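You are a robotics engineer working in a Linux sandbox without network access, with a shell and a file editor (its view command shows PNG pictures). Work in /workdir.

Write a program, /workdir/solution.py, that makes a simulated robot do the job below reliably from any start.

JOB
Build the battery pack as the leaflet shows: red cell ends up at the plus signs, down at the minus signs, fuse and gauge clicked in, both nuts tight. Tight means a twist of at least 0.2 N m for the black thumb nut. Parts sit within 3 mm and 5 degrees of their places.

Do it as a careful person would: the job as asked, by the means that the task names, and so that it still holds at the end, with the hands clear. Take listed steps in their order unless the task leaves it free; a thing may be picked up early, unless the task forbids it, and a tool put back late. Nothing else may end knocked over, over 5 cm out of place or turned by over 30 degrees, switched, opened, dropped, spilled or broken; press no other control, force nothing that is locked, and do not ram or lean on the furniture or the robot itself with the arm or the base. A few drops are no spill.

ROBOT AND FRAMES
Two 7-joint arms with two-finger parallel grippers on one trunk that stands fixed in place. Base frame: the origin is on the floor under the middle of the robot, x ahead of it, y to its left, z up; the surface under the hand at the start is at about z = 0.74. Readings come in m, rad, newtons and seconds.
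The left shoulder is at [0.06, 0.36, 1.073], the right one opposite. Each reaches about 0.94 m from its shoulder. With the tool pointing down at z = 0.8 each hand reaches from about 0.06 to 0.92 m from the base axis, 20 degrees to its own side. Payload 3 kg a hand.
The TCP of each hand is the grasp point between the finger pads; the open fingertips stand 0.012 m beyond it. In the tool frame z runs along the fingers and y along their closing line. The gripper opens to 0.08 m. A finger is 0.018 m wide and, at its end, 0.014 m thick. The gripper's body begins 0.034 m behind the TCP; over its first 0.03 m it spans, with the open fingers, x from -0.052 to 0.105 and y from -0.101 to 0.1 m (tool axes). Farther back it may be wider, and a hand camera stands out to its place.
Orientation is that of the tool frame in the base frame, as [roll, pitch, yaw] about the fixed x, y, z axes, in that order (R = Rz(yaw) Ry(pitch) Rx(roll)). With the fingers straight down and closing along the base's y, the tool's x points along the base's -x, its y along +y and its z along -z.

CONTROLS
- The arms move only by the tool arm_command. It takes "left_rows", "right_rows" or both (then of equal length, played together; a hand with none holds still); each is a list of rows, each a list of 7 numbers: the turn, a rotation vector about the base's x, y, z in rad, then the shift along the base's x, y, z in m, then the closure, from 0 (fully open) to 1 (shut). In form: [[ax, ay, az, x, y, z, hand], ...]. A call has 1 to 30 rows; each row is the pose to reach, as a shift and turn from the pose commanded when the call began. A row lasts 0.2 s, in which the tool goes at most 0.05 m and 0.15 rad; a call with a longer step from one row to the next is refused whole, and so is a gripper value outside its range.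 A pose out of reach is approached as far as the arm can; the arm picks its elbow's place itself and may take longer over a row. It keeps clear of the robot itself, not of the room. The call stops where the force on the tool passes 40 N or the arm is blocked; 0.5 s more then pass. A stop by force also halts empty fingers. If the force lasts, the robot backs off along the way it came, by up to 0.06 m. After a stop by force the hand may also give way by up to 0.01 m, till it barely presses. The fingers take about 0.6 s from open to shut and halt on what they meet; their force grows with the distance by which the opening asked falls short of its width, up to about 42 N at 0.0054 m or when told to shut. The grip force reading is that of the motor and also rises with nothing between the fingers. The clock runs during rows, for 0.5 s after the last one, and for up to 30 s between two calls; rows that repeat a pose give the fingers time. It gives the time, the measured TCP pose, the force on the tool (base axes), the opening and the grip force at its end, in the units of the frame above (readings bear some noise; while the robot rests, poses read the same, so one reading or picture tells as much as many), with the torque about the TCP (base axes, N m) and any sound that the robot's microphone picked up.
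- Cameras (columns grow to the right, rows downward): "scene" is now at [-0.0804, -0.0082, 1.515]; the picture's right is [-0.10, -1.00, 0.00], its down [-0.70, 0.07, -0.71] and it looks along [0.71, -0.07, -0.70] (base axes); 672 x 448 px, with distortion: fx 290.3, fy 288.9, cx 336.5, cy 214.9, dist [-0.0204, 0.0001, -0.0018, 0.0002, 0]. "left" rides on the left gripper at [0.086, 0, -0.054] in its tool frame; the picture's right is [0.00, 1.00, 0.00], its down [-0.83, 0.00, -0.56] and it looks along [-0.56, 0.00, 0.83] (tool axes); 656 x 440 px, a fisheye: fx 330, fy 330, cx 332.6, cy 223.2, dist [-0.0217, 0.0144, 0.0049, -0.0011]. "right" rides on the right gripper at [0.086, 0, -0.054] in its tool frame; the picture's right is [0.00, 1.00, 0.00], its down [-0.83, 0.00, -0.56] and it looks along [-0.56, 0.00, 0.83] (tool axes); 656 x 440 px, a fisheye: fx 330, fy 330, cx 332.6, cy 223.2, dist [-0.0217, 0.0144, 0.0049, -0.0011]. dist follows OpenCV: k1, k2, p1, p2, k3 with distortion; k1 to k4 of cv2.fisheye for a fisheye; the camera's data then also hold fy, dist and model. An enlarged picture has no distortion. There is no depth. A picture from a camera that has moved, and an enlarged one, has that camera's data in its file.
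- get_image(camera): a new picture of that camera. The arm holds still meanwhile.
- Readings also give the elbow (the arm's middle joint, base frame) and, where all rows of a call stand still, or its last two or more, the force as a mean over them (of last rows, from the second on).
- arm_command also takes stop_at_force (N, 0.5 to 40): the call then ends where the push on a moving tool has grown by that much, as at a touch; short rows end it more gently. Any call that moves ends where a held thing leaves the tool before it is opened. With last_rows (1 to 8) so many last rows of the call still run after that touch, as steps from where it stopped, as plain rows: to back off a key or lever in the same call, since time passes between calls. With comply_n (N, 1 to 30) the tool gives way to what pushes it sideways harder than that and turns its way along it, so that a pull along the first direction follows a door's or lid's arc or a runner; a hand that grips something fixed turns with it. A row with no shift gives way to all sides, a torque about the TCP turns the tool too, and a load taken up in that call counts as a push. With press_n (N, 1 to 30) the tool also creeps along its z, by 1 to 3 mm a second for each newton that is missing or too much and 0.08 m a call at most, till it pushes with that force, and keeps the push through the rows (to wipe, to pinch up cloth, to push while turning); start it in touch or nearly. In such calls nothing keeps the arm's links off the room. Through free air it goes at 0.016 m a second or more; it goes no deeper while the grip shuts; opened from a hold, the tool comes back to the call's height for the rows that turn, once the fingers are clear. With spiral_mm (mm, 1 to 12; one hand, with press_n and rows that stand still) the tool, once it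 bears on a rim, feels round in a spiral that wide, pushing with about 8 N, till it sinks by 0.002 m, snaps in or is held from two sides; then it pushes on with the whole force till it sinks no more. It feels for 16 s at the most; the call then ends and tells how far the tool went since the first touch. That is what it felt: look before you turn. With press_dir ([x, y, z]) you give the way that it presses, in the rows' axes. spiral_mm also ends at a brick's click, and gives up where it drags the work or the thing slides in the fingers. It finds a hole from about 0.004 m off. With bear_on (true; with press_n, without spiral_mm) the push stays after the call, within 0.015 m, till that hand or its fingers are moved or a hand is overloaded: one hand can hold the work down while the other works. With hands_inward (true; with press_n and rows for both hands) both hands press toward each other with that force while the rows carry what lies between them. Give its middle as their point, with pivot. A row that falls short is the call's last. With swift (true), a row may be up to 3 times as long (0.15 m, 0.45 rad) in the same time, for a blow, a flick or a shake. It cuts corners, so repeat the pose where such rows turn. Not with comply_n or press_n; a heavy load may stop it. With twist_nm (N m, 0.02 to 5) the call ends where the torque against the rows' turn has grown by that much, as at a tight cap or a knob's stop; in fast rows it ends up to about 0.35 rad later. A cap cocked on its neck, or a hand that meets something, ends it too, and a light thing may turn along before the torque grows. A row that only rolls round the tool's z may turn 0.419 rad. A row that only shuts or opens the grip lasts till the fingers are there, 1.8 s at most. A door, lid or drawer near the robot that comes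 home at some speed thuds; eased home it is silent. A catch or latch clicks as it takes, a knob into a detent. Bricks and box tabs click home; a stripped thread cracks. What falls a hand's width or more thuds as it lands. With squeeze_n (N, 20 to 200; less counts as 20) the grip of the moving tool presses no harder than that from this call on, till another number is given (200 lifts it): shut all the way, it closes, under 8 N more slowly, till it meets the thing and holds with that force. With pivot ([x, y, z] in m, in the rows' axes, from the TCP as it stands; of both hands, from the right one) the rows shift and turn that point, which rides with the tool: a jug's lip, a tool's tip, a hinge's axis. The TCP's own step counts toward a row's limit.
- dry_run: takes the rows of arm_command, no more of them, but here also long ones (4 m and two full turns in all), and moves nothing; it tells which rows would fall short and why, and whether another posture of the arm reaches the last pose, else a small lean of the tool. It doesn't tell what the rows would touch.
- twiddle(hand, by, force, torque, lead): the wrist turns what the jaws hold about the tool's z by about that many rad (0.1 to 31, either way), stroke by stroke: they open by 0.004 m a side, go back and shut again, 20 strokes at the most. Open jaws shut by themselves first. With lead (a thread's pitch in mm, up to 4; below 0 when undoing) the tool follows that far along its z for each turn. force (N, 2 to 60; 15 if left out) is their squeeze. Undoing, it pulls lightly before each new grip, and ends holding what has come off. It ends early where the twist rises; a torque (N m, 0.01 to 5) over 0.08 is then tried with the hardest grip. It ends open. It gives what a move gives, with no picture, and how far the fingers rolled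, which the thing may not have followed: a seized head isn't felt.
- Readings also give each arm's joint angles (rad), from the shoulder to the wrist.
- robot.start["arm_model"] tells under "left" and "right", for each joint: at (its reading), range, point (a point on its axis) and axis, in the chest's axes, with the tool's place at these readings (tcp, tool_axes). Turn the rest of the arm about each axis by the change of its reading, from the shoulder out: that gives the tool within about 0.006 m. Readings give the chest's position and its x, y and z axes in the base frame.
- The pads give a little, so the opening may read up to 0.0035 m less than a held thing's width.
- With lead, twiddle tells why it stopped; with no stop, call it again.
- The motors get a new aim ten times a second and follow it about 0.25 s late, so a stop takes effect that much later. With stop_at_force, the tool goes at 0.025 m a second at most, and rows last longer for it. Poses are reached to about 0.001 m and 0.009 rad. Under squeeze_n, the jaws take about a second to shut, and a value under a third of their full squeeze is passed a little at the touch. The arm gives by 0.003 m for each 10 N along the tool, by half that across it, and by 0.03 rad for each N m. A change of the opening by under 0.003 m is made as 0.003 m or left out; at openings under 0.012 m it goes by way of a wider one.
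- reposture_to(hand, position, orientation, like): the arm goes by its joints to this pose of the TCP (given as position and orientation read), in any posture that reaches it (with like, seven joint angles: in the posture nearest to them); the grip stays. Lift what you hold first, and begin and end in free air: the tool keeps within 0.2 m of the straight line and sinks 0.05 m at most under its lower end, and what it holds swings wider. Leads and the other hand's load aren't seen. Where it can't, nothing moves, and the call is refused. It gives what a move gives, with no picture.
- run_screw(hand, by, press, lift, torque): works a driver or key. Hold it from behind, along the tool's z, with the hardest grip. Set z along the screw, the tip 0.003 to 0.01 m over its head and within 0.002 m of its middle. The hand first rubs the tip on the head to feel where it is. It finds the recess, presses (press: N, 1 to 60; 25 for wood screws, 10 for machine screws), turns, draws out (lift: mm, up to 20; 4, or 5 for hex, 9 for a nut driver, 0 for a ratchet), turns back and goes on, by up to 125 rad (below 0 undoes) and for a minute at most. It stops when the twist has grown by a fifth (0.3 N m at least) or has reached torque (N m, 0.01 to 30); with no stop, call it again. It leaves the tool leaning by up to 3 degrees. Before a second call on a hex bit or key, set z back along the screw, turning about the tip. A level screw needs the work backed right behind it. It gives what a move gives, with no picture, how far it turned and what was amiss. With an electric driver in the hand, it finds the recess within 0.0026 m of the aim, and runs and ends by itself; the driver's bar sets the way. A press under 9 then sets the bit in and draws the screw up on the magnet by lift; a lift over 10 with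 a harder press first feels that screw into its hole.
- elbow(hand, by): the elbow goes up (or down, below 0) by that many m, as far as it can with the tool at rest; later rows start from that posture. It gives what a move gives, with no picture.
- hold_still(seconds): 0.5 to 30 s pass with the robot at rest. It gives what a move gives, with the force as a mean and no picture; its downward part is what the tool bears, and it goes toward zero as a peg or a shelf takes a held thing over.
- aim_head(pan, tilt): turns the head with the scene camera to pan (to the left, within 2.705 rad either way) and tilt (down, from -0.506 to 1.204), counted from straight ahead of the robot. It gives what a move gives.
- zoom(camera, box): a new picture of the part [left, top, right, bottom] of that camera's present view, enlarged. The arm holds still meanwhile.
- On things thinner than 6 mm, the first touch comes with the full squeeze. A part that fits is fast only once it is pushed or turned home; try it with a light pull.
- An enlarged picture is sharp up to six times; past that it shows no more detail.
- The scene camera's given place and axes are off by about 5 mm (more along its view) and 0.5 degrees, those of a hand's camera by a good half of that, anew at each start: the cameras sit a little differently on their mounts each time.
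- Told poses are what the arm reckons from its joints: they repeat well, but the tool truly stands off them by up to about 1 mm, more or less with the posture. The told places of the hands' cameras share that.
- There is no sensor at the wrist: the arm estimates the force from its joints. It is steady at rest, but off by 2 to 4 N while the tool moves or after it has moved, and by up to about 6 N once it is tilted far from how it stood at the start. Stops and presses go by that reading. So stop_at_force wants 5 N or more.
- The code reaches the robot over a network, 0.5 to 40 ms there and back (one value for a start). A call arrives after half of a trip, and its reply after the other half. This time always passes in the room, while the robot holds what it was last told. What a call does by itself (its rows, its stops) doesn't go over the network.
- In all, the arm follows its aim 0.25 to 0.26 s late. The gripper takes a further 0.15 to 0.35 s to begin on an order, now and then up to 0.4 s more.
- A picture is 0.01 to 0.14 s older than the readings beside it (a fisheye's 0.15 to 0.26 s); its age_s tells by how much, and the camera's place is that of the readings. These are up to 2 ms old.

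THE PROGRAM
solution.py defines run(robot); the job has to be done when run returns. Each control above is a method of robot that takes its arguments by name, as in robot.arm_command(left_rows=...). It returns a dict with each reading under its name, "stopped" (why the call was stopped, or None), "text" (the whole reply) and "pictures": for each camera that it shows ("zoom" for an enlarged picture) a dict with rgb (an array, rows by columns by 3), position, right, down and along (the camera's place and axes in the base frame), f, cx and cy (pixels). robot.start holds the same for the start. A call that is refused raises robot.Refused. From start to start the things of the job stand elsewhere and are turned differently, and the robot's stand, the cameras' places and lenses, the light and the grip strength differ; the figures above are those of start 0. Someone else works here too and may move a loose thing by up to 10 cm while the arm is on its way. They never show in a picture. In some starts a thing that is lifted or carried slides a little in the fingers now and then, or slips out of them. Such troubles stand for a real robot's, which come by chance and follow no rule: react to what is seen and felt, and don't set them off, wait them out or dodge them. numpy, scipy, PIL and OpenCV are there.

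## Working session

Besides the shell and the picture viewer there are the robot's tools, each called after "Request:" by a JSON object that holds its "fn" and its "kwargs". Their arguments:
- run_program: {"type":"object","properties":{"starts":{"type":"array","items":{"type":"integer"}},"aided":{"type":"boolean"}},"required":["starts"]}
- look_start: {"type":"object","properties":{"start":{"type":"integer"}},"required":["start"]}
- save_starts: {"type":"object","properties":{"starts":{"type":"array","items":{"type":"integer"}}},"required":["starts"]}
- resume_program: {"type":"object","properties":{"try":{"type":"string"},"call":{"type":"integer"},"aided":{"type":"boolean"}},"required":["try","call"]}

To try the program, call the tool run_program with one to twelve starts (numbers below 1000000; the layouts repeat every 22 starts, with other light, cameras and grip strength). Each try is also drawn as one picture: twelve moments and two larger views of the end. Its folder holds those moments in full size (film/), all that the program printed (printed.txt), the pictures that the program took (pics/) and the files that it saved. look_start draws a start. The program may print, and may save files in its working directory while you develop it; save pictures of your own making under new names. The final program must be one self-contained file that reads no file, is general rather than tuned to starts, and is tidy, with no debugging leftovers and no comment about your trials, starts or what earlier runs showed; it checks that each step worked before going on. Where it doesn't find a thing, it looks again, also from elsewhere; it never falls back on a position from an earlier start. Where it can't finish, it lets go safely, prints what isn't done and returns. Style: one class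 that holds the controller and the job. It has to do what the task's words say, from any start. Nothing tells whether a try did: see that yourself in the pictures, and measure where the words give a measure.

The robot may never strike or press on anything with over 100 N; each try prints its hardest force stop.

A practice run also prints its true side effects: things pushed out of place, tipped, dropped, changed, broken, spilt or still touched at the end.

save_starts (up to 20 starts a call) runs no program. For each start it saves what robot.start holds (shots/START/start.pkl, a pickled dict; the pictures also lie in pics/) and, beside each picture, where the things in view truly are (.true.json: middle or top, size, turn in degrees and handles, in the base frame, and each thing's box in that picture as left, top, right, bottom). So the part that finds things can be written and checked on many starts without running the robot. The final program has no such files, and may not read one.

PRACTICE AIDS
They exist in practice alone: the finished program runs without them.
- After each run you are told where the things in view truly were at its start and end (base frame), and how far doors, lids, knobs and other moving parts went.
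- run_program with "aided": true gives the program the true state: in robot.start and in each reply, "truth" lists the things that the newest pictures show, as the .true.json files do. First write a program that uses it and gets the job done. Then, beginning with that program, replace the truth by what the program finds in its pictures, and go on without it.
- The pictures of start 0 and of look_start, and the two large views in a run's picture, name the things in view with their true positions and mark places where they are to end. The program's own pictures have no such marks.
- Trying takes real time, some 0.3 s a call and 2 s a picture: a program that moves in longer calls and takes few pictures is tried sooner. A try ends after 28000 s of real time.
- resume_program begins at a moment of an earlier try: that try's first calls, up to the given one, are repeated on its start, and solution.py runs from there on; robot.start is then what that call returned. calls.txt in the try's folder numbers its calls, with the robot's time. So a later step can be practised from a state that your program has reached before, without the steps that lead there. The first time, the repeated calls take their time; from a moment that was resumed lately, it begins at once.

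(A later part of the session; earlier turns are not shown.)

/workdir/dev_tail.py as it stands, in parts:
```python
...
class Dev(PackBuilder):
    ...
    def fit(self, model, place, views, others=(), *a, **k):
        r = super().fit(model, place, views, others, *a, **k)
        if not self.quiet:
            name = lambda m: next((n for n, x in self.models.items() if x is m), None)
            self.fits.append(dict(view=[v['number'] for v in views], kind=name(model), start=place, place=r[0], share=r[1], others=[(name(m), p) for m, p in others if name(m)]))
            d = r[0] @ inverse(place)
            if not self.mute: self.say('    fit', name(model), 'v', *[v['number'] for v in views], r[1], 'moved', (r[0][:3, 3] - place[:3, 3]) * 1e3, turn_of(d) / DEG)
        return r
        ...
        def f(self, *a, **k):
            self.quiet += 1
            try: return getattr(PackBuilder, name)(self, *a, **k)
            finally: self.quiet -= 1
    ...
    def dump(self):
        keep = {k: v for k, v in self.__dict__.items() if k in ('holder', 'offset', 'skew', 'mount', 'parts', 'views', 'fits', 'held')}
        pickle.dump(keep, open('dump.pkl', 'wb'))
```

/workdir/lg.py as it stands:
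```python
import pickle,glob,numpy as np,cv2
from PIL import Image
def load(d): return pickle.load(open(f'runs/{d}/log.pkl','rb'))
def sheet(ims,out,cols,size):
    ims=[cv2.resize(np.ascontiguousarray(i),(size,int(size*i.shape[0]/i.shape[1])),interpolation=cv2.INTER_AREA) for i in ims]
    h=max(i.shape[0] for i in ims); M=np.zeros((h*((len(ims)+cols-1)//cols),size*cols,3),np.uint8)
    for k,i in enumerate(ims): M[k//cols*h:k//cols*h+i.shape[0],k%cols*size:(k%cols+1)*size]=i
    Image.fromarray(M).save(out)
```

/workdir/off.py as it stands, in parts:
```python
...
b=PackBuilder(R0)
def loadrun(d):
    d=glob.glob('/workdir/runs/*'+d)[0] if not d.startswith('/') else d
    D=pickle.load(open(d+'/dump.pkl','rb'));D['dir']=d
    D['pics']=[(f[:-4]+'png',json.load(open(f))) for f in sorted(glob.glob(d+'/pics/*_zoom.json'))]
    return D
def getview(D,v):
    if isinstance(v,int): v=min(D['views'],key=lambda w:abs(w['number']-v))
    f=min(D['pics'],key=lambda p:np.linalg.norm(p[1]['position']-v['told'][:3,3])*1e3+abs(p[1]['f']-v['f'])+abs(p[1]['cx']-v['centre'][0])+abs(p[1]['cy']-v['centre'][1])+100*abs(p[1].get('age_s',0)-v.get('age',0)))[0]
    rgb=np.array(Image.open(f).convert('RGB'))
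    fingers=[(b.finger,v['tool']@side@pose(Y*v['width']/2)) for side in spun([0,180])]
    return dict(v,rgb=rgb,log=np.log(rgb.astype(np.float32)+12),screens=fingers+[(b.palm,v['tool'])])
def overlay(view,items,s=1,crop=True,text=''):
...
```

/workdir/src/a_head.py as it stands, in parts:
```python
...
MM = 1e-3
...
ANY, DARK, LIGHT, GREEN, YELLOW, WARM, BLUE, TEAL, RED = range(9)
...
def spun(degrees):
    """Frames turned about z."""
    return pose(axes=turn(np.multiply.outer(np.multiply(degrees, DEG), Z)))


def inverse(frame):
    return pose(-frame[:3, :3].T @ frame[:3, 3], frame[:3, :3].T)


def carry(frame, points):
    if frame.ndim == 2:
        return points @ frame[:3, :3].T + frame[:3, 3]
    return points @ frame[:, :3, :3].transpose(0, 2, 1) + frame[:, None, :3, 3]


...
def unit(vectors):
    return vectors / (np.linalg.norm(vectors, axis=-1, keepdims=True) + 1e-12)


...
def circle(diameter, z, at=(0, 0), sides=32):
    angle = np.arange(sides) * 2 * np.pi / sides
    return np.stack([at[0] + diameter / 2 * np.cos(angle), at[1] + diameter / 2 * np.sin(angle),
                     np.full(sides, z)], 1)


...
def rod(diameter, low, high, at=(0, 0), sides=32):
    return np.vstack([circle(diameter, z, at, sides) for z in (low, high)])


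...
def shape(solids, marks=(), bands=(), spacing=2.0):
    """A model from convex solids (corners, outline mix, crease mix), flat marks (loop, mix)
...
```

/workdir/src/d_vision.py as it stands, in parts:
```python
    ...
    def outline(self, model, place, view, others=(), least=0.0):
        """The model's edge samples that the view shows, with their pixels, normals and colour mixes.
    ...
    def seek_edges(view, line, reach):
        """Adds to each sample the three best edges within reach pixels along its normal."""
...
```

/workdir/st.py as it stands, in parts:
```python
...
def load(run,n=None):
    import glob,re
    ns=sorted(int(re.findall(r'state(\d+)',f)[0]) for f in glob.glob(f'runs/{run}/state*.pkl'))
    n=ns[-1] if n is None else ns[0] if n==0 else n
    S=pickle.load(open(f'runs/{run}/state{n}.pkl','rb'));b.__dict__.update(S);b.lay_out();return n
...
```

View /workdir/v/a.png

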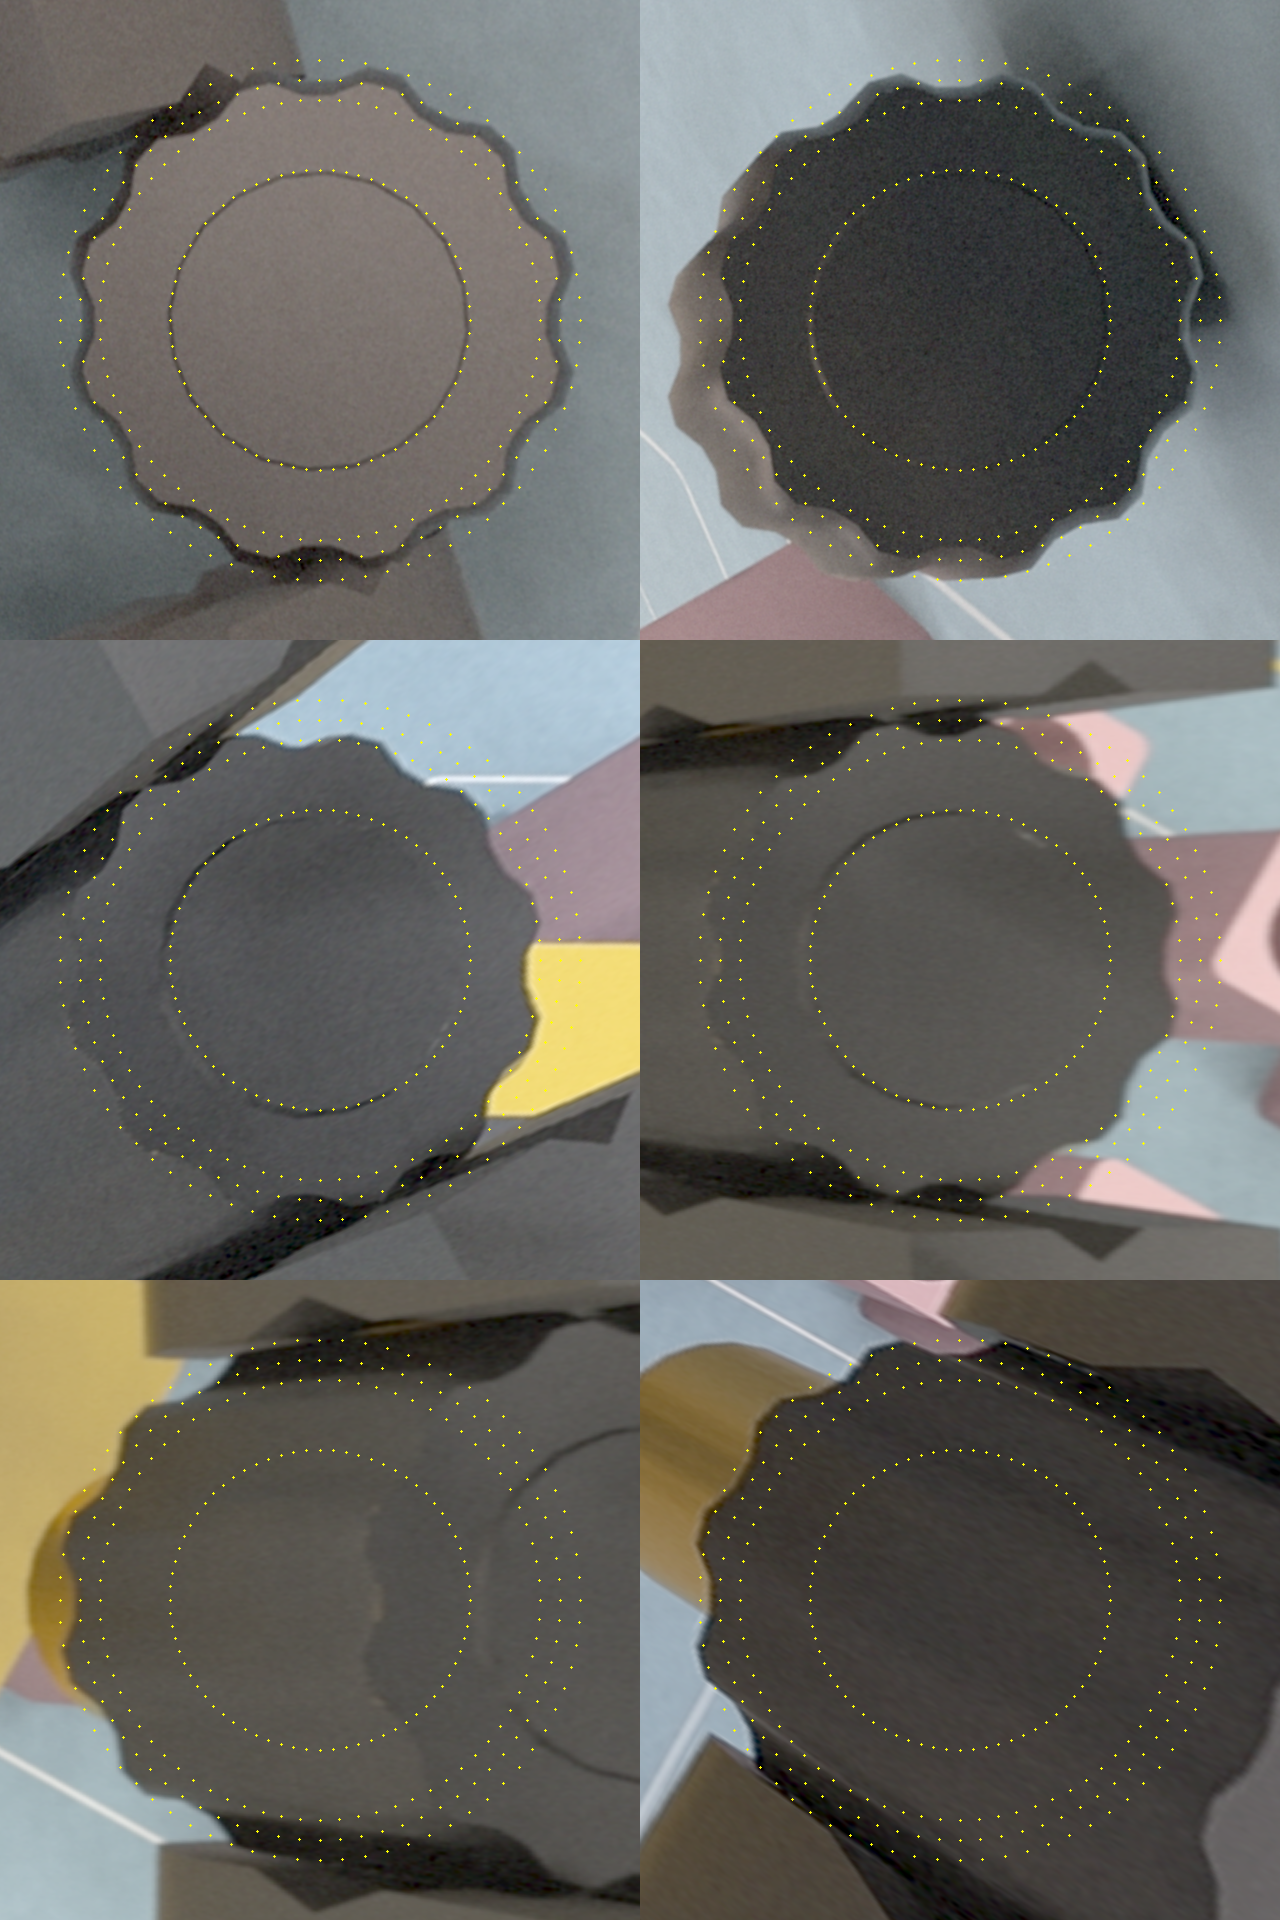

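```bash
cd /workdir; cat > w8.py <<'EOF'
exec(open('off.py').read())
import re
def lobed(d,z,amp=1.05): return circle(1, 0, sides=72) * np.resize(d - amp * np.cos(np.arange(6) * np.pi / 3), (72, 1)) + z * Z
def nutmodel(top=17,dtop=23.45,dbot=25,hub=WARM,low=6,disc=1,knob=1,dh=15):
    core=np.vstack([rod(23.5,low,top-1,sides=24),circle(22,top,sides=24)])
    return shape([(core, None, None), (rod(dh, 0, low), hub, None)], [(lobed(dtop,top), ANY)]*knob+[(circle(15,top+.2),ANY)]*disc,[(lobed(dbot,low),-Z,DARK)]*knob, spacing=1.0)
M=dict(old=b.models['nut'],new=nutmodel(),nodisc=nutmodel(disc=0),nohub=nutmodel(hub=None,disc=0),any=nutmodel(disc=0,hub=ANY))
cases=[]
for d in sorted(glob.glob('runs/04[67]_start*'))+sorted(glob.glob('runs/040_start*')):
    try: D=loadrun('/workdir/'+d)
    except Exception: continue
    for n in map(int,re.findall(r'\] +grip nut v (\d+)',open(D['dir']+'/log.txt').read())):
        F=[f for f in D['fits'] if f['view']==[n] and f['kind']=='nut'];H=[f for f in D['fits'] if f['view']==[n] and f['kind']=='holder']
        if F and H and F[0]['start'][2,2]>.99 and (d,n) not in [c[:2] for c in cases]: cases.append((d,n,getview(D,n),F[0]['start'],H[0]))
pickle.dump(cases,open('/tmp/nutcases.pkl','wb'))
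R={k:[] for k in M};ims=[]
for d,n,v,p,H in cases:
    eye=carry(inverse(p),v['pose'][:3,3]);u=unit(eye*[1,1,0]);A=np.array([u,np.cross(Z,u),Z]);s=f"{d[-9:]}:{n} el {np.degrees(np.arcsin(unit(eye-.011*Z)[2])):2.0f}"
    e=A@p[:3,:3].T@(H['place']@inverse(H['start'])@p-p)[:3,3]*1e3;s+=f" H {e[0]:4.1f} {e[1]:4.1f} {e[2]:4.1f}"
    for k,m in M.items():
        q,sh=b.fit(m,p,[v],(),(3,1,3,.05,.05,.05),3,v['tool']);e=A@(inverse(p)@q)[:3,3]*1e3;R[k].append([*e,sh])
        s+=f" | {sh:.2f} {e[0]:4.1f} {e[1]:4.1f} {e[2]:4.1f}"
        if k=='nodisc' and n in (633,734,841,625,859,583): ims.append(overlay(v,[(m,q)],3,text=str(n)))
    print(s)
for k in R: print(k,np.mean(R[k],0),np.std(R[k],0))
sheet(ims[:6],'v/a.png',3,500)
EOF
OMP_NUM_THREADS=1 python w8.py
```

```text
6_start66:633 el 35 H  0.0  0.7 -0.3 | 0.62  1.5  0.2  0.9 | 0.60  1.5  0.2  0.3 | 0.71  1.2  0.2  0.1 | 0.81  0.9  0.2 -0.1 | 0.72  1.6  0.2  0.4
6_start66:734 el 14 H  0.3  0.7  0.1 | 0.61 -0.3  0.3 -0.1 | 0.73 -3.0  0.2 -1.3 | 0.70 -2.8  0.2 -1.2 | 0.95 -2.8  0.4 -1.2 | 0.70 -2.8  0.2 -1.2
6_start67:740 el 34 H -0.2  0.2 -0.0 | 0.57  0.1  0.5 -0.3 | 0.55 -0.2  0.5 -1.0 | 0.65 -0.0  0.6 -0.9 | 0.75 -0.1  0.5 -0.9 | 0.67  0.8  0.6 -0.5
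6_start67:841 el 13 H -0.3  0.1  0.4 | 0.73  2.9  0.6  0.9 | 0.67  1.7  0.5  0.2 | 0.67  1.7  0.5  0.2 | 0.97  0.9  0.5 -0.0 | 0.68  1.7  0.5  0.2
6_start68:591 el 34 H  0.2  0.6 -0.4 | 0.61 -0.3  0.7  0.4 | 0.64 -0.5  0.8 -0.2 | 0.72 -0.4  0.7 -0.2 | 0.83 -0.4  0.7 -0.2 | 0.74 -0.4  0.7 -0.2
6_start68:698 el 27 H  0.1  0.6 -0.1 | 0.65 -0.5  0.4  0.2 | 0.64 -1.1  0.3 -0.7 | 0.74 -1.0  0.4 -0.6 | 0.87 -1.0  0.4 -0.6 | 0.74 -0.9  0.4 -0.6
6_start69:651 el 35 H  1.4  0.2 -0.0 | 0.52  0.6  0.3  1.0 | 0.52 -0.8  0.1 -0.3 | 0.58 -0.7  0.2 -0.3 | 0.67 -0.7  0.2 -0.3 | 0.59 -0.7  0.2 -0.2
6_start69:753 el 36 H  1.0  0.7 -0.4 | 0.58  0.2  0.5  0.9 | 0.55 -0.6  0.5 -0.2 | 0.67 -0.5  0.6 -0.1 | 0.75 -0.6  0.6 -0.2 | 0.67 -0.6  0.6 -0.1
6_start70:759 el 28 H -0.0  0.5  0.3 | 0.63  1.1  0.5 -0.0 | 0.56 -0.1  0.7 -1.1 | 0.62  1.0  0.5 -0.6 | 0.73 -0.1  0.6 -1.1 | 0.69  1.4  0.5 -0.5
6_start70:859 el  7 H -0.2  0.6  0.0 | 0.58 -0.3  0.4 -0.2 | 0.61  0.1  0.4  0.3 | 0.61  0.1  0.4  0.3 | 0.93 -0.8  0.7  0.1 | 0.64  0.2  0.3  0.3
6_start71:827 el 34 H -0.0  1.0 -0.4 | 0.60  0.5  0.1  0.3 | 0.57  0.1  0.2 -0.5 | 0.68  0.4  0.2 -0.4 | 0.79  0.4  0.2 -0.4 | 0.69  1.2  0.1  0.1
6_start71:929 el 21 H  0.0  0.7  0.1 | 0.68  1.8 -0.0  0.9 | 0.59  0.6 -0.1  0.0 | 0.74  2.4 -0.0  0.5 | 0.80  0.6 -0.0 -0.0 | 0.74  2.4 -0.0  0.5
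6_start72:639 el 34 H  0.2 -0.2 -0.3 | 0.57 -0.7 -1.0  0.2 | 0.54 -1.1 -0.9 -0.6 | 0.62 -1.0 -1.0 -0.5 | 0.72 -1.0 -1.0 -0.5 | 0.63  0.1 -1.0  0.1
6_start72:740 el 34 H  0.6 -1.1 -0.1 | 0.60 -0.2 -1.2  1.1 | 0.59 -0.0 -1.1  0.6 | 0.68 -0.1 -1.1  0.6 | 0.76 -1.1 -1.1  0.1 | 0.69 -0.1 -1.1  0.6
6_start73:548 el 34 H -0.1  0.2 -0.5 | 0.60 -0.6 -0.5  1.5 | 0.57 -1.7 -0.4  0.3 | 0.68 -1.4 -0.5  0.5 | 0.78 -1.5 -0.5  0.4 | 0.70 -0.6 -0.5  0.9
6_start73:653 el 34 H  0.5 -0.5  0.0 | 0.61 -0.5 -0.4  1.1 | 0.62 -0.5 -0.4  0.4 | 0.73 -0.6 -0.4  0.4 | 0.78 -1.3 -0.4  0.1 | 0.73 -0.6 -0.4  0.4
6_start74:625 el 35 H  0.4  0.6 -0.2 | 0.56 -2.5 -0.4  0.4 | 0.58 -2.8 -0.6 -0.3 | 0.66 -2.7 -0.5 -0.3 | 0.76 -2.7 -0.5 -0.3 | 0.67 -2.7 -0.5 -0.3
6_start74:748 el 34 H  0.8 -0.4  0.1 | 0.43 -1.6 -0.1  0.8 | 0.38 -3.2 -0.3 -0.7 | 0.43 -4.3 -0.5 -1.7 | 0.50 -4.4 -0.5 -1.7 | 0.45 -4.5 -0.6 -1.8
6_start75:571 el 35 H -0.2  1.4 -0.3 | 0.60  0.1  0.7  0.5 | 0.57 -0.2  0.6 -0.3 | 0.67 -0.1  0.7 -0.2 | 0.76 -0.2  0.7 -0.3 | 0.69  0.7  0.7  0.2
6_start75:671 el 35 H  0.6  1.4  0.2 | 0.60  0.2  0.3  0.6 | 0.62  0.7  0.4  0.2 | 0.70  0.6  0.4  0.2 | 0.79 -0.2  0.4 -0.2 | 0.71  0.6  0.4  0.2
6_start76:662 el 27 H  0.4  1.2  0.1 | 0.63  0.0  0.1  0.9 | 0.56 -1.2  0.0 -0.2 | 0.62 -1.2  0.1 -0.2 | 0.73 -1.2  0.0 -0.2 | 0.66  0.3  0.1  0.4
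6_start76:803 el 34 H  0.2  0.1  0.0 | 0.59 -1.1 -0.3 -0.0 | 0.61 -1.4 -0.2 -0.7 | 0.69 -1.3 -0.3 -0.7 | 0.79 -1.3 -0.3 -0.7 | 0.71 -1.2 -0.3 -0.7
7_start70:859 el  6 H  0.1  0.6 -0.2 | 0.63 -3.2  0.3  0.2 | 0.67 -0.3  0.6 -0.0 | 0.67 -0.3  0.6 -0.0 | 0.97 -0.6  0.8  0.4 | 0.67 -0.3  0.6 -0.0
7_start70:920 el  6 H -0.4  0.7 -0.1 | 0.62 -4.5  0.1 -0.6 | 0.63  0.1  0.7  0.1 | 0.63  0.1  0.7  0.1 | 0.96 -0.7  0.5 -0.1 | 0.64  0.1  0.7  0.1
7_start70:1010 el  6 H -0.5  0.4 -0.1 | 0.54  1.0  0.5  0.5 | 0.70  0.2  0.4  0.1 | 0.70  0.2  0.4  0.1 | 0.52 -0.6  0.3 -0.1 | 0.70  0.2  0.4  0.1
0_start22:591 el 33 H -1.0  0.7  0.3 | 0.62  0.7  0.5  0.9 | 0.57  0.3  0.4  0.1 | 0.68  0.1  0.5 -0.0 | 0.79 -0.1  0.5 -0.1 | 0.71  0.7  0.5  0.3
0_start22:696 el 12 H -0.5  0.3  0.0 | 0.65  2.2  0.3  1.9 | 0.61  0.6  0.1  1.2 | 0.61  0.6  0.1  1.2 | 0.86 -0.5  0.2  0.8 | 0.61  0.6  0.1  1.2
0_start23:649 el 33 H -0.3  1.0 -0.7 | 0.54 -0.4 -0.0  0.4 | 0.53 -0.8  0.0 -0.4 | 0.60 -0.7 -0.0 -0.4 | 0.70 -0.7 -0.0 -0.4 | 0.62 -0.7 -0.0 -0.4
0_start23:751 el 13 H -0.2  1.0  0.4 | 0.78  2.5  0.7  0.2 | 0.68  2.0  0.6 -0.2 | 0.68  2.0  0.6 -0.2 | 0.99  1.5  0.6 -0.4 | 0.68  2.0  0.6 -0.2
0_start24:734 el 33 H  0.1 -0.8 -0.7 | 0.61 -1.3 -0.3  0.2 | 0.58 -2.4 -0.2 -0.9 | 0.69 -2.2 -0.3 -0.8 | 0.80 -2.3 -0.3 -0.8 | 0.70 -1.3 -0.3 -0.4
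0_start24:840 el 26 H -0.2  0.6  0.3 | 0.57 -0.6 -0.5  0.2 | 0.56 -2.1 -0.4 -0.9 | 0.61 -0.8 -0.4 -0.4 | 0.69 -2.1 -0.4 -0.9 | 0.62 -0.8 -0.4 -0.4
0_start25:602 el 36 H  0.0  1.2 -0.9 | 0.61 -0.4  0.4 -0.4 | 0.65 -0.4  0.4 -1.1 | 0.71 -0.4  0.4 -1.0 | 0.81 -0.4  0.4 -1.0 | 0.75 -0.4  0.4 -1.0
0_start25:704 el 36 H -0.3  1.3  0.1 | 0.58  0.7  0.8  0.1 | 0.60  0.2  0.7 -0.8 | 0.68  0.3  0.8 -0.8 | 0.72  0.1  0.8 -0.9 | 0.69  0.3  0.8 -0.8
0_start27:810 el 35 H  0.5  0.5  0.3 | 0.58  0.0  0.4  0.5 | 0.58 -0.3  0.6 -0.3 | 0.67 -0.2  0.5 -0.2 | 0.77 -0.2  0.5 -0.2 | 0.68  0.8  0.5  0.3
0_start27:913 el 21 H -0.1  0.5  0.4 | 0.65 -0.0  0.3 -0.3 | 0.58 -1.7  0.1 -1.3 | 0.73  0.1  0.2 -0.9 | 0.75 -1.8  0.1 -1.4 | 0.73  0.1  0.2 -0.9
0_start28:583 el 33 H -1.3  0.1  0.4 | 0.60  2.1  0.5  1.4 | 0.55  1.0  0.6  0.3 | 0.67  1.1  0.5  0.3 | 0.77  1.1  0.5  0.3 | 0.69  2.1  0.5  0.8
0_start28:701 el 33 H -0.2  0.4  0.2 | 0.59  0.9  0.5  0.3 | 0.57  1.8  0.6  0.2 | 0.68  0.6  0.6 -0.4 | 0.78  0.6  0.6 -0.4 | 0.69  0.7  0.6 -0.4
0_start29:531 el 35 H -1.0 -0.4 -0.5 | 0.56 -1.4 -0.4 -0.3 | 0.57 -1.7 -0.3 -1.0 | 0.65 -1.5 -0.4 -0.9 | 0.75 -1.5 -0.4 -0.9 | 0.68 -1.4 -0.4 -0.9
0_start29:636 el 36 H  0.0 -0.6  0.0 | 0.57 -1.2 -0.3 -0.2 | 0.59 -0.5 -0.3 -0.4 | 0.70 -0.9 -0.3 -0.6 | 0.78 -1.4 -0.3 -0.9 | 0.71 -1.2 -0.3 -0.7
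0_start30:579 el 33 H -0.3  0.3 -0.4 | 0.55  0.1  0.0  0.8 | 0.55 -0.9  0.1 -0.3 | 0.61 -0.8  0.0 -0.3 | 0.71 -0.8  0.0 -0.3 | 0.63 -0.7  0.0 -0.2
0_start30:712 el 40 H  0.7 -0.0  0.1 | 0.64 -0.5  0.0  0.1 | 0.60 -1.0  0.0 -0.8 | 0.70 -0.8  0.0 -0.7 | 0.77 -1.2  0.0 -1.0 | 0.74 -0.7  0.0 -0.6
0_start32:639 el 27 H  0.2 -0.0  0.1 | 0.62 -0.3 -0.2  0.8 | 0.54 -1.6 -0.2 -0.2 | 0.63 -1.7 -0.2 -0.4 | 0.74 -1.7 -0.2 -0.4 | 0.67 -0.2 -0.2  0.2
0_start32:765 el 33 H  0.2  0.5  0.0 | 0.59 -0.4 -0.2  0.5 | 0.60 -0.8 -0.1 -0.3 | 0.69 -0.6 -0.2 -0.2 | 0.80 -0.6 -0.2 -0.2 | 0.71 -0.5 -0.2 -0.2
old [-0.09  0.13  0.44  0.6 ] [1.38 0.45 0.54 0.05]
new [-0.52  0.13 -0.3   0.59] [1.21 0.45 0.54 0.06]
nodisc [-0.38  0.12 -0.27  0.66] [1.25 0.46 0.54 0.05]
nohub [-0.75  0.13 -0.4   0.78] [1.1  0.48 0.51 0.1 ]
any [-0.11  0.12 -0.14  0.68] [1.3  0.46 0.58 0.05]
```

View /workdir/v/a.png

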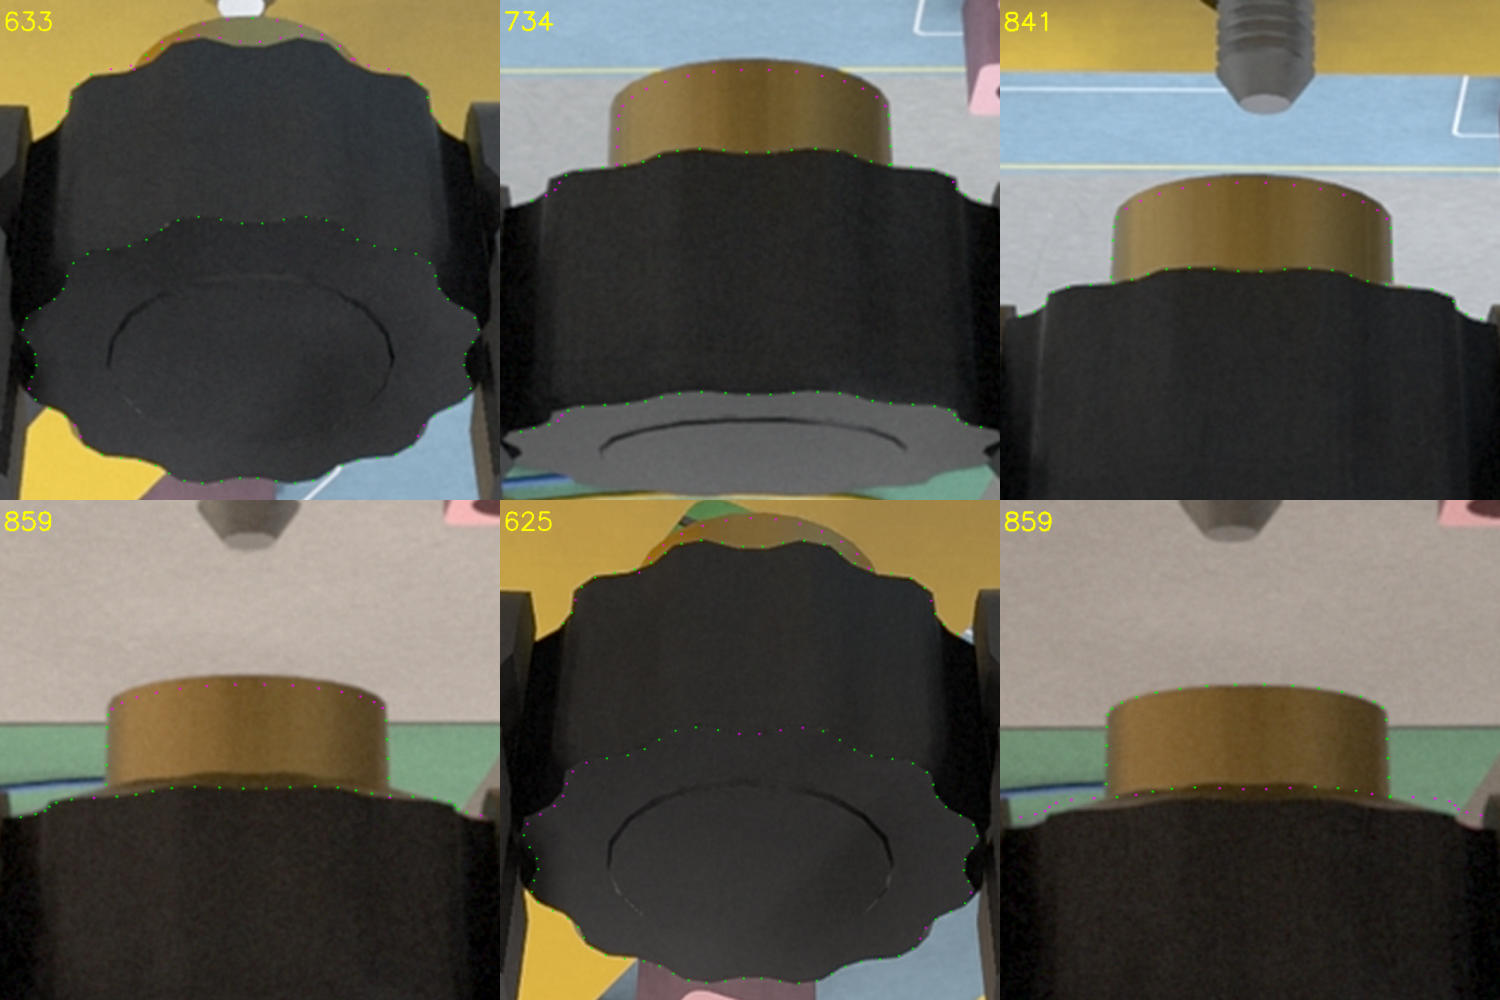

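```bash
cd /workdir; cat > w8.py <<'EOF'
exec(open('off.py').read())
def lobed(d,z,amp=1.05): return circle(1, 0, sides=72) * np.resize(d - amp * np.cos(np.arange(6) * np.pi / 3), (72, 1)) + z * Z
def nutmodel(top=17,dtop=23.45,dbot=25,low=6.5,dh=15,amp=1.05):
    core=np.vstack([rod(23,low,top-1,sides=24),circle(21.5,top,sides=24)])
    return shape([(core, None, None), (rod(dh, 0, low), ANY, None)], [(lobed(dtop,top,amp), ANY)],[(lobed(dbot,low,amp),-Z,DARK)], spacing=1.0)
cases=[c for c in pickle.load(open('/tmp/nutcases.pkl','rb')) if c[1]!=748]
def score(P,verbose=False):
    m=nutmodel(**P);R=[]
    for d,n,v,p,H in cases:
        eye=carry(inverse(p),v['pose'][:3,3]);u=unit(eye*[1,1,0]);A=np.array([u,np.cross(Z,u),Z])
        q,sh=b.fit(m,p,[v],(),(3,1,3,.05,.05,.05),3,v['tool']);e=A@(inverse(p)@q)[:3,3]*1e3
        l=b.outline(m,q,v);b.seek_edges(v,l,4);r=np.minimum(abs(l['found']).min(1)/l['scale']/MM,.3)
        R.append([*e,sh,np.average(r,weights=l['weight'])])
        if verbose: print(d[-9:],n,f"el {np.degrees(np.arcsin(unit(eye-.011*Z)[2])):2.0f}",np.array(R[-1]))
    return np.mean(R,0),np.std(R,0)
P=dict(top=17,dtop=23.45,dbot=25,low=6.5,dh=15,amp=1.05);best=score(P)[0][4]
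for step in (.2,.1):
  for k in ('low','top','dtop','dbot','amp'):
    for s in (step,-step):
        while True:
            Q=dict(P);Q[k]+=s;r=score(Q)
            if r[0][4]<best: P,best=Q,r[0][4];print(P,r,best,flush=True)
            else: break
print(score(P,True))
EOF
OMP_NUM_THREADS=1 python w8.py
```

```text
{'top': 17.2, 'dtop': 23.45, 'dbot': 25, 'low': 6.5, 'dh': 15, 'amp': 1.05} (array([ 0.07,  0.14, -0.29,  0.89,  0.05]), array([0.89, 0.46, 0.43, 0.05, 0.02])) 0.05250508844405336
{'top': 17.099999999999998, 'dtop': 23.45, 'dbot': 25, 'low': 6.5, 'dh': 15, 'amp': 1.05} (array([ 0.29,  0.14, -0.1 ,  0.89,  0.05]), array([0.87, 0.46, 0.43, 0.05, 0.02])) 0.050985622767744765
{'top': 17.099999999999998, 'dtop': 23.45, 'dbot': 25.1, 'low': 6.5, 'dh': 15, 'amp': 1.05} (array([ 0.24,  0.14, -0.13,  0.89,  0.05]), array([0.88, 0.46, 0.42, 0.05, 0.02])) 0.04936124477952615
{'top': 17.099999999999998, 'dtop': 23.45, 'dbot': 25.1, 'low': 6.5, 'dh': 15, 'amp': 1.1500000000000001} (array([ 0.24,  0.14, -0.13,  0.89,  0.05]), array([0.88, 0.46, 0.42, 0.05, 0.02])) 0.04651706665943715
6_start66 633 el 35 [1.48 0.23 0.17 0.92 0.04]
6_start66 734 el 14 [ 0.16  0.41 -0.66  1.    0.01]
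6_start67 740 el 34 [ 0.67  0.56 -0.65  0.89  0.04]
6_start67 841 el 13 [ 1.62  0.47 -0.28  0.98  0.02]
6_start68 591 el 34 [0.32 0.72 0.08 0.91 0.04]
6_start68 698 el 27 [ 0.1   0.39 -0.28  0.96  0.03]
6_start69 651 el 35 [0.23 0.24 0.17 0.78 0.09]
6_start69 753 el 36 [0.25 0.55 0.22 0.83 0.07]
6_start70 759 el 28 [ 1.08  0.51 -0.71  0.9   0.05]
6_start70 859 el  7 [ 0.26  0.37 -0.18  0.89  0.06]
6_start71 827 el 34 [ 1.06  0.14 -0.1   0.9   0.04]
6_start71 929 el 21 [ 2.09 -0.01  0.3   0.99  0.02]
6_start72 639 el 34 [-0.08 -1.01 -0.16  0.85  0.05]
6_start72 740 el 34 [-0.21 -1.15  0.45  0.9   0.05]
6_start73 548 el 34 [-0.74 -0.49  0.68  0.91  0.05]
6_start73 653 el 34 [-0.69 -0.37  0.25  0.92  0.04]
6_start74 625 el 35 [-1.8  -0.47  0.09  0.82  0.07]
6_start75 571 el 35 [0.53 0.66 0.   0.88 0.04]
6_start75 671 el 35 [0.49 0.37 0.04 0.9  0.04]
6_start76 662 el 27 [0.05 0.12 0.19 0.9  0.05]
6_start76 803 el 34 [-0.54 -0.29 -0.42  0.86  0.05]
7_start70 859 el  6 [-0.06  0.58  0.02  0.95  0.04]
7_start70 920 el  6 [ 0.16  0.71 -0.42  0.92  0.04]
7_start70 1010 el  6 [0.28 0.39 0.19 0.96 0.02]
0_start22 591 el 33 [0.52 0.47 0.1  0.92 0.04]
0_start22 696 el 12 [0.57 0.07 0.69 0.88 0.06]
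0_start23 649 el 33 [ 0.18 -0.08 -0.02  0.83  0.06]
0_start23 751 el 13 [ 2.11  0.59 -0.65  0.99  0.02]
0_start24 734 el 33 [-1.51 -0.32 -0.58  0.92  0.04]
0_start24 840 el 26 [-0.96 -0.42 -0.58  0.85  0.06]
0_start25 602 el 36 [ 0.29  0.37 -0.74  0.84  0.06]
0_start25 704 el 36 [ 0.88  0.81 -0.55  0.81  0.08]
0_start27 810 el 35 [0.58 0.46 0.11 0.89 0.04]
0_start27 913 el 21 [-0.26  0.2  -1.07  0.96  0.04]
0_start28 583 el 33 [1.93 0.46 0.65 0.89 0.04]
0_start28 701 el 33 [ 1.53  0.58 -0.04  0.86  0.06]
0_start29 531 el 35 [-0.83 -0.39 -0.63  0.83  0.06]
0_start29 636 el 36 [-0.7  -0.32 -0.59  0.85  0.05]
0_start30 579 el 33 [0.14 0.02 0.11 0.83 0.06]
0_start30 712 el 40 [-0.74  0.03 -0.73  0.87  0.06]
0_start32 639 el 27 [-0.49 -0.21  0.03  0.9   0.04]
0_start32 765 el 33 [ 0.23 -0.21  0.07  0.89  0.05]
(array([ 0.24,  0.14, -0.13,  0.89,  0.05]), array([0.88, 0.46, 0.42, 0.05, 0.02]))
```

```bash
cd /workdir; cat > w8.py <<'EOF'
exec(open('off.py').read())
def fluted(points, depth):
    wave = np.cos(6 * np.arctan2(points[:, 1], points[:, 0]))[:, None]
    return points - depth * abs(wave) ** 3 * unit(points * [1, 1, 0])
def nutmodel(hub=ANY,mark=1,sp=1.0,sh=16.1,d=26.25):
    knob = carry(spun(15), np.vstack([rod(d, 6.5, sh, sides=12), circle(24.6, 17.1, sides=12)]))
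    lobes = circle(1, 0, sides=72) * np.resize(23.45 - 1.15 * np.cos(np.arange(6) * np.pi / 3), (72, 1)) + 17.1 * Z
    nut = shape([(knob, DARK, None), (rod(15, 0, 6.5), hub, None)], [(lobes, ANY)]*mark, spacing=sp)
    side=nut['rim']==DARK
    nut['point'][side]=fluted(nut['point'][side],.7*MM)
    nut['planes'][0][:,3]+=.75*MM*np.linalg.norm(nut['planes'][0][:,:2],axis=1)
    return nut
M=dict(old=b.models['nut'],new=nutmodel(),nohub=nutmodel(hub=None),warm=nutmodel(hub=WARM),d26=nutmodel(d=26))
if __name__=='__main__':
  cases=[c for c in pickle.load(open('/tmp/nutcases.pkl','rb')) if c[1]!=748]
  for k,m in M.items():
    R=[]
    for d,n,v,p,H in cases:
        eye=carry(inverse(p),v['pose'][:3,3]);u=unit(eye*[1,1,0]);A=np.array([u,np.cross(Z,u),Z])
        q,sh=b.fit(m,p,[v],(),(3,1,3,.05,.05,.05),3,v['tool']);e=A@(inverse(p)@q)[:3,3]*1e3
        R.append([*e,sh])
    print(k,np.mean(R,0),np.std(R,0),np.min(R,0),np.max(R,0))
    if k=='new': print(np.array(R)[:,0])
  # every other logged nut fit
  import collections
  S=collections.defaultdict(list)
  for d in sorted(glob.glob('runs/04[67]_start*')):
    D=loadrun('/workdir/'+d);seen=set()
    for f in sorted(D['fits'],key=lambda f:-f['share']):
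        key=tuple(f['view'])
        if f['kind']!='nut' or key in seen or any(c[0]==d and c[1]==key[0] for c in cases): continue
        seen.add(key);V=[getview(D,n) for n in key];O=[(b.models[k],p) for k,p in f['others']]
        p=f['place'];el=np.degrees(np.arcsin(unit(carry(inverse(p),V[0]['pose'][:3,3]))[2]));dist=np.linalg.norm(V[0]['pose'][:3,3]-p[:3,3])
        r=[max(b.fit(m,p@t,V,O,(6,6,2,1,1,8),3,finest=.3)[1] for t in spun([0,10,20])) for m in M.values()]
        print(d[-9:],key,f'z {p[2,3]:.3f} up {p[2,2]:.1f} el {el:.0f} d {dist:.2f} was {f["share"]:.2f}',np.array(r))
EOF
OMP_NUM_THREADS=1 python w8.py
```

```text
old [-0.05  0.13  0.43  0.61] [1.38 0.45 0.54 0.05] [-4.53 -1.17 -0.59  0.52] [2.88 0.81 1.94 0.78]
new [ 0.04  0.13 -0.19  0.83] [1.1  0.47 0.44 0.07] [-3.83 -1.16 -1.07  0.55] [2.09 0.82 0.67 0.93]
[ 1.45  0.32  0.65  1.58  0.29  0.07  0.18  0.19  1.03 -2.18  1.03  2.09 -0.09 -0.23 -0.76 -0.73 -1.81  0.5   0.43 -0.   -0.59  0.12  0.09 -3.83  0.49  0.43  0.13  1.43
 -1.54 -0.97  0.28  0.82  0.56 -0.27  1.9   1.48 -0.87 -0.75  0.08 -0.79 -0.55  0.18]
nohub [-0.29  0.13 -0.25  0.82] [1.78 0.46 0.52 0.06] [-5.88 -1.16 -1.51  0.6 ] [2.11 0.82 0.9  0.92]
warm [ 0.14  0.14 -0.17  0.8 ] [0.93 0.47 0.44 0.06] [-2.15 -1.16 -1.07  0.55] [2.09 0.82 0.66 0.93]
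d26 [ 0.14  0.11 -0.12  0.82] [1.21 0.45 0.46 0.08] [-3.61 -1.16 -1.16  0.57] [2.17 0.81 0.77 0.93]
6_start66 (821,) z 0.859 up 1.0 el 40 d 0.13 was 0.73 [0.71 0.94 0.94 0.93 0.9 ]
6_start66 (725,) z 0.749 up 1.0 el 35 d 0.12 was 0.68 [0.67 0.93 0.92 0.93 0.92]
6_start66 (720,) z 0.858 up 1.0 el 53 d 0.14 was 0.65 [0.66 0.75 0.75 0.75 0.72]
6_start66 (623,) z 0.741 up 1.0 el 51 d 0.13 was 0.61 [0.61 0.76 0.77 0.75 0.75]
6_start67 (732,) z 0.749 up 1.0 el 50 d 0.13 was 0.72 [0.72 0.88 0.88 0.87 0.86]
6_start67 (932,) z 0.858 up 1.0 el 39 d 0.12 was 0.70 [0.68 0.91 0.93 0.91 0.86]
6_start67 (832,) z 0.749 up 1.0 el 34 d 0.12 was 0.68 [0.67 0.93 0.93 0.93 0.92]
6_start67 (827,) z 0.858 up 1.0 el 53 d 0.14 was 0.63 [0.62 0.74 0.74 0.74 0.71]
6_start68 (785,) z 0.859 up 1.0 el 48 d 0.14 was 0.73 [0.72 0.85 0.87 0.83 0.81]
6_start68 (688,) z 0.748 up 1.0 el 45 d 0.13 was 0.66 [0.66 0.85 0.85 0.84 0.86]
6_start68 (682,) z 0.858 up 1.0 el 52 d 0.14 was 0.65 [0.65 0.77 0.77 0.76 0.76]
6_start68 (582,) z 0.741 up 1.0 el 50 d 0.13 was 0.64 [0.64 0.79 0.79 0.78 0.79]
6_start69 (844,) z 0.858 up 1.0 el 53 d 0.14 was 0.71 [0.71 0.85 0.85 0.85 0.83]
6_start69 (642,) z 0.748 up 1.0 el 50 d 0.14 was 0.68 [0.68 0.83 0.85 0.82 0.82]
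6_start69 (738,) z 0.858 up 1.0 el 53 d 0.14 was 0.62 [0.61 0.71 0.72 0.71 0.69]
6_start69 (743,) z 0.740 up 1.0 el 50 d 0.14 was 0.61 [0.61 0.75 0.77 0.75 0.76]
6_start70 (1053, 1057) z 0.758 up -0.0 el 4 d 0.31 was 0.82 [0.83 0.35 0.79 0.34 0.37]
6_start70 (750,) z 0.748 up 1.0 el 46 d 0.13 was 0.70 [0.69 0.83 0.85 0.82 0.85]
6_start70 (846,) z 0.858 up 1.0 el 49 d 0.14 was 0.68 [0.67 0.81 0.82 0.77 0.8 ]
6_start70 (850,) z 0.740 up 1.0 el 29 d 0.12 was 0.68 [0.68 0.85 0.84 0.85 0.85]
6_start70 (1000,) z 0.863 up 1.0 el 29 d 0.12 was 0.21 [0.69 0.26 0.53 0.47 0.4 ]
6_start70 (1018, 1024) z 0.793 up -0.5 el -1 d 0.20 was 0.17 [0.15 0.12 0.22 0.12 0.13]
6_start70 (1004, 1008) z 0.861 up 1.0 el 57 d 0.21 was 0.14 [0.14 0.13 0.13 0.13 0.14]
6_start71 (1020,) z 0.859 up 1.0 el 43 d 0.13 was 0.74 [0.72 0.92 0.93 0.89 0.89]
6_start71 (920,) z 0.749 up 1.0 el 40 d 0.13 was 0.69 [0.68 0.91 0.9  0.91 0.9 ]
6_start71 (818,) z 0.740 up 1.0 el 50 d 0.14 was 0.69 [0.7  0.88 0.89 0.87 0.85]
6_start71 (914,) z 0.858 up 1.0 el 52 d 0.14 was 0.63 [0.63 0.77 0.78 0.77 0.78]
6_start72 (628,) z 0.749 up 1.0 el 49 d 0.14 was 0.70 [0.7  0.86 0.87 0.86 0.84]
6_start72 (731,) z 0.740 up 1.0 el 50 d 0.14 was 0.70 [0.71 0.87 0.89 0.87 0.85]
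6_start72 (827,) z 0.859 up 1.0 el 52 d 0.15 was 0.69 [0.69 0.85 0.86 0.84 0.85]
6_start72 (726,) z 0.859 up 1.0 el 52 d 0.15 was 0.65 [0.65 0.74 0.75 0.74 0.72]
6_start73 (748,) z 0.859 up 1.0 el 53 d 0.14 was 0.72 [0.71 0.84 0.84 0.84 0.82]
6_start73 (539,) z 0.748 up 1.0 el 50 d 0.13 was 0.70 [0.7  0.86 0.87 0.86 0.85]
6_start73 (644,) z 0.748 up 1.0 el 50 d 0.13 was 0.69 [0.69 0.85 0.87 0.85 0.85]
6_start73 (639,) z 0.859 up 1.0 el 52 d 0.14 was 0.63 [0.62 0.73 0.73 0.73 0.71]
6_start74 (847,) z 0.858 up 1.0 el 50 d 0.14 was 0.71 [0.71 0.9  0.91 0.88 0.85]
6_start74 (617,) z 0.748 up 1.0 el 51 d 0.14 was 0.69 [0.68 0.83 0.84 0.82 0.82]
6_start74 (737,) z 0.742 up 1.0 el 49 d 0.13 was 0.66 [0.66 0.74 0.76 0.74 0.74]
6_start74 (712,) z 0.858 up 1.0 el 52 d 0.14 was 0.64 [0.63 0.72 0.73 0.72 0.69]
6_start74 (748,) z 0.874 up 1.0 el 36 d 0.11 was 0.62 [0.61 0.89 0.88 0.89 0.87]
6_start74 (721,) z 0.740 up 1.0 el 77 d 0.15 was 0.24 [0.36 0.37 0.37 0.37 0.42]
6_start75 (563,) z 0.749 up 1.0 el 51 d 0.13 was 0.71 [0.73 0.88 0.89 0.87 0.87]
6_start75 (758,) z 0.859 up 1.0 el 53 d 0.14 was 0.70 [0.7  0.89 0.89 0.89 0.87]
6_start75 (661,) z 0.749 up 1.0 el 50 d 0.14 was 0.68 [0.69 0.82 0.83 0.81 0.81]
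6_start75 (658,) z 0.859 up 1.0 el 53 d 0.14 was 0.63 [0.63 0.74 0.74 0.74 0.72]
6_start76 (772,) z 0.749 up 1.0 el 48 d 0.14 was 0.73 [0.73 0.87 0.9  0.87 0.84]
6_start76 (769,) z 0.859 up 1.0 el 47 d 0.14 was 0.70 [0.71 0.81 0.81 0.78 0.82]
6_start76 (786,) z 0.748 up 1.0 el 52 d 0.15 was 0.67 [0.69 0.82 0.84 0.82 0.81]
6_start76 (795,) z 0.748 up 1.0 el 51 d 0.13 was 0.67 [0.67 0.81 0.82 0.81 0.82]
6_start76 (918,) z 0.859 up 1.0 el 52 d 0.14 was 0.66 [0.65 0.77 0.78 0.76 0.77]
6_start76 (653,) z 0.749 up 1.0 el 44 d 0.14 was 0.65 [0.65 0.83 0.83 0.83 0.85]
6_start76 (781,) z 0.758 up 1.0 el 38 d 0.11 was 0.60 [0.6  0.87 0.86 0.87 0.85]
7_start70 (956,) z 0.761 up 0.0 el 5 d 0.13 was 0.91 [0.96 0.92 0.97 0.92 0.92]
7_start70 (969,) z 0.761 up 0.0 el 4 d 0.14 was 0.87 [0.84 0.79 0.9  0.78 0.87]
7_start70 (964,) z 0.770 up 0.1 el 11 d 0.11 was 0.75 [0.76 0.76 0.78 0.79 0.76]
7_start70 (911,) z 0.748 up 1.0 el 29 d 0.12 was 0.71 [0.7  0.97 0.97 0.97 0.96]
7_start70 (1001,) z 0.748 up 1.0 el 29 d 0.12 was 0.71 [0.7  0.97 0.97 0.97 0.96]
7_start70 (990,) z 0.758 up 1.0 el 87 d 0.11 was 0.67 [0.67 0.86 0.86 0.86 0.77]
7_start70 (850,) z 0.740 up 1.0 el 29 d 0.12 was 0.66 [0.67 0.87 0.85 0.87 0.87]
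7_start70 (978,) z 0.760 up -0.0 el 73 d 0.12 was 0.63 [0.64 0.8  0.8  0.8  0.81]
7_start70 (995,) z 0.748 up 1.0 el 89 d 0.16 was 0.61 [0.66 0.94 0.94 0.94 0.77]
7_start70 (901, 907) z 0.749 up 1.0 el 56 d 0.21 was 0.53 [0.64 0.75 0.75 0.75 0.8 ]
7_start70 (1274, 1278) z 0.756 up 0.6 el 41 d 0.21 was 0.31 [0.33 0.34 0.35 0.33 0.35]
7_start70 (1174, 1178) z 0.748 up 1.0 el 60 d 0.21 was 0.30 [0.36 0.36 0.36 0.33 0.35]
7_start70 (1236, 1240) z 0.749 up 1.0 el 56 d 0.23 was 0.26 [0.29 0.3  0.3  0.3  0.3 ]
7_start70 (1207, 1211) z 0.765 up -0.8 el -66 d 0.21 was 0.24 [0.23 0.22 0.24 0.22 0.22]
7_start70 (929,) z 0.864 up 1.0 el 30 d 0.13 was 0.23 [0.23 0.24 0.27 0.24 0.24]
7_start70 (1127,) z 0.863 up 1.0 el 33 d 0.12 was 0.19 [0.27 0.24 0.27 0.24 0.25]
7_start70 (899,) z 0.753 up 1.0 el 31 d 0.12 was 0.14 [0.22 0.2  0.18 0.17 0.2 ]
7_start70 (932, 936) z 0.863 up 1.0 el 54 d 0.21 was 0.09 [0.08 0.09 0.08 0.08 0.08]
7_start70 (1130, 1134) z 0.863 up 1.0 el 54 d 0.21 was 0.08 [0.08 0.08 0.09 0.08 0.08]
```

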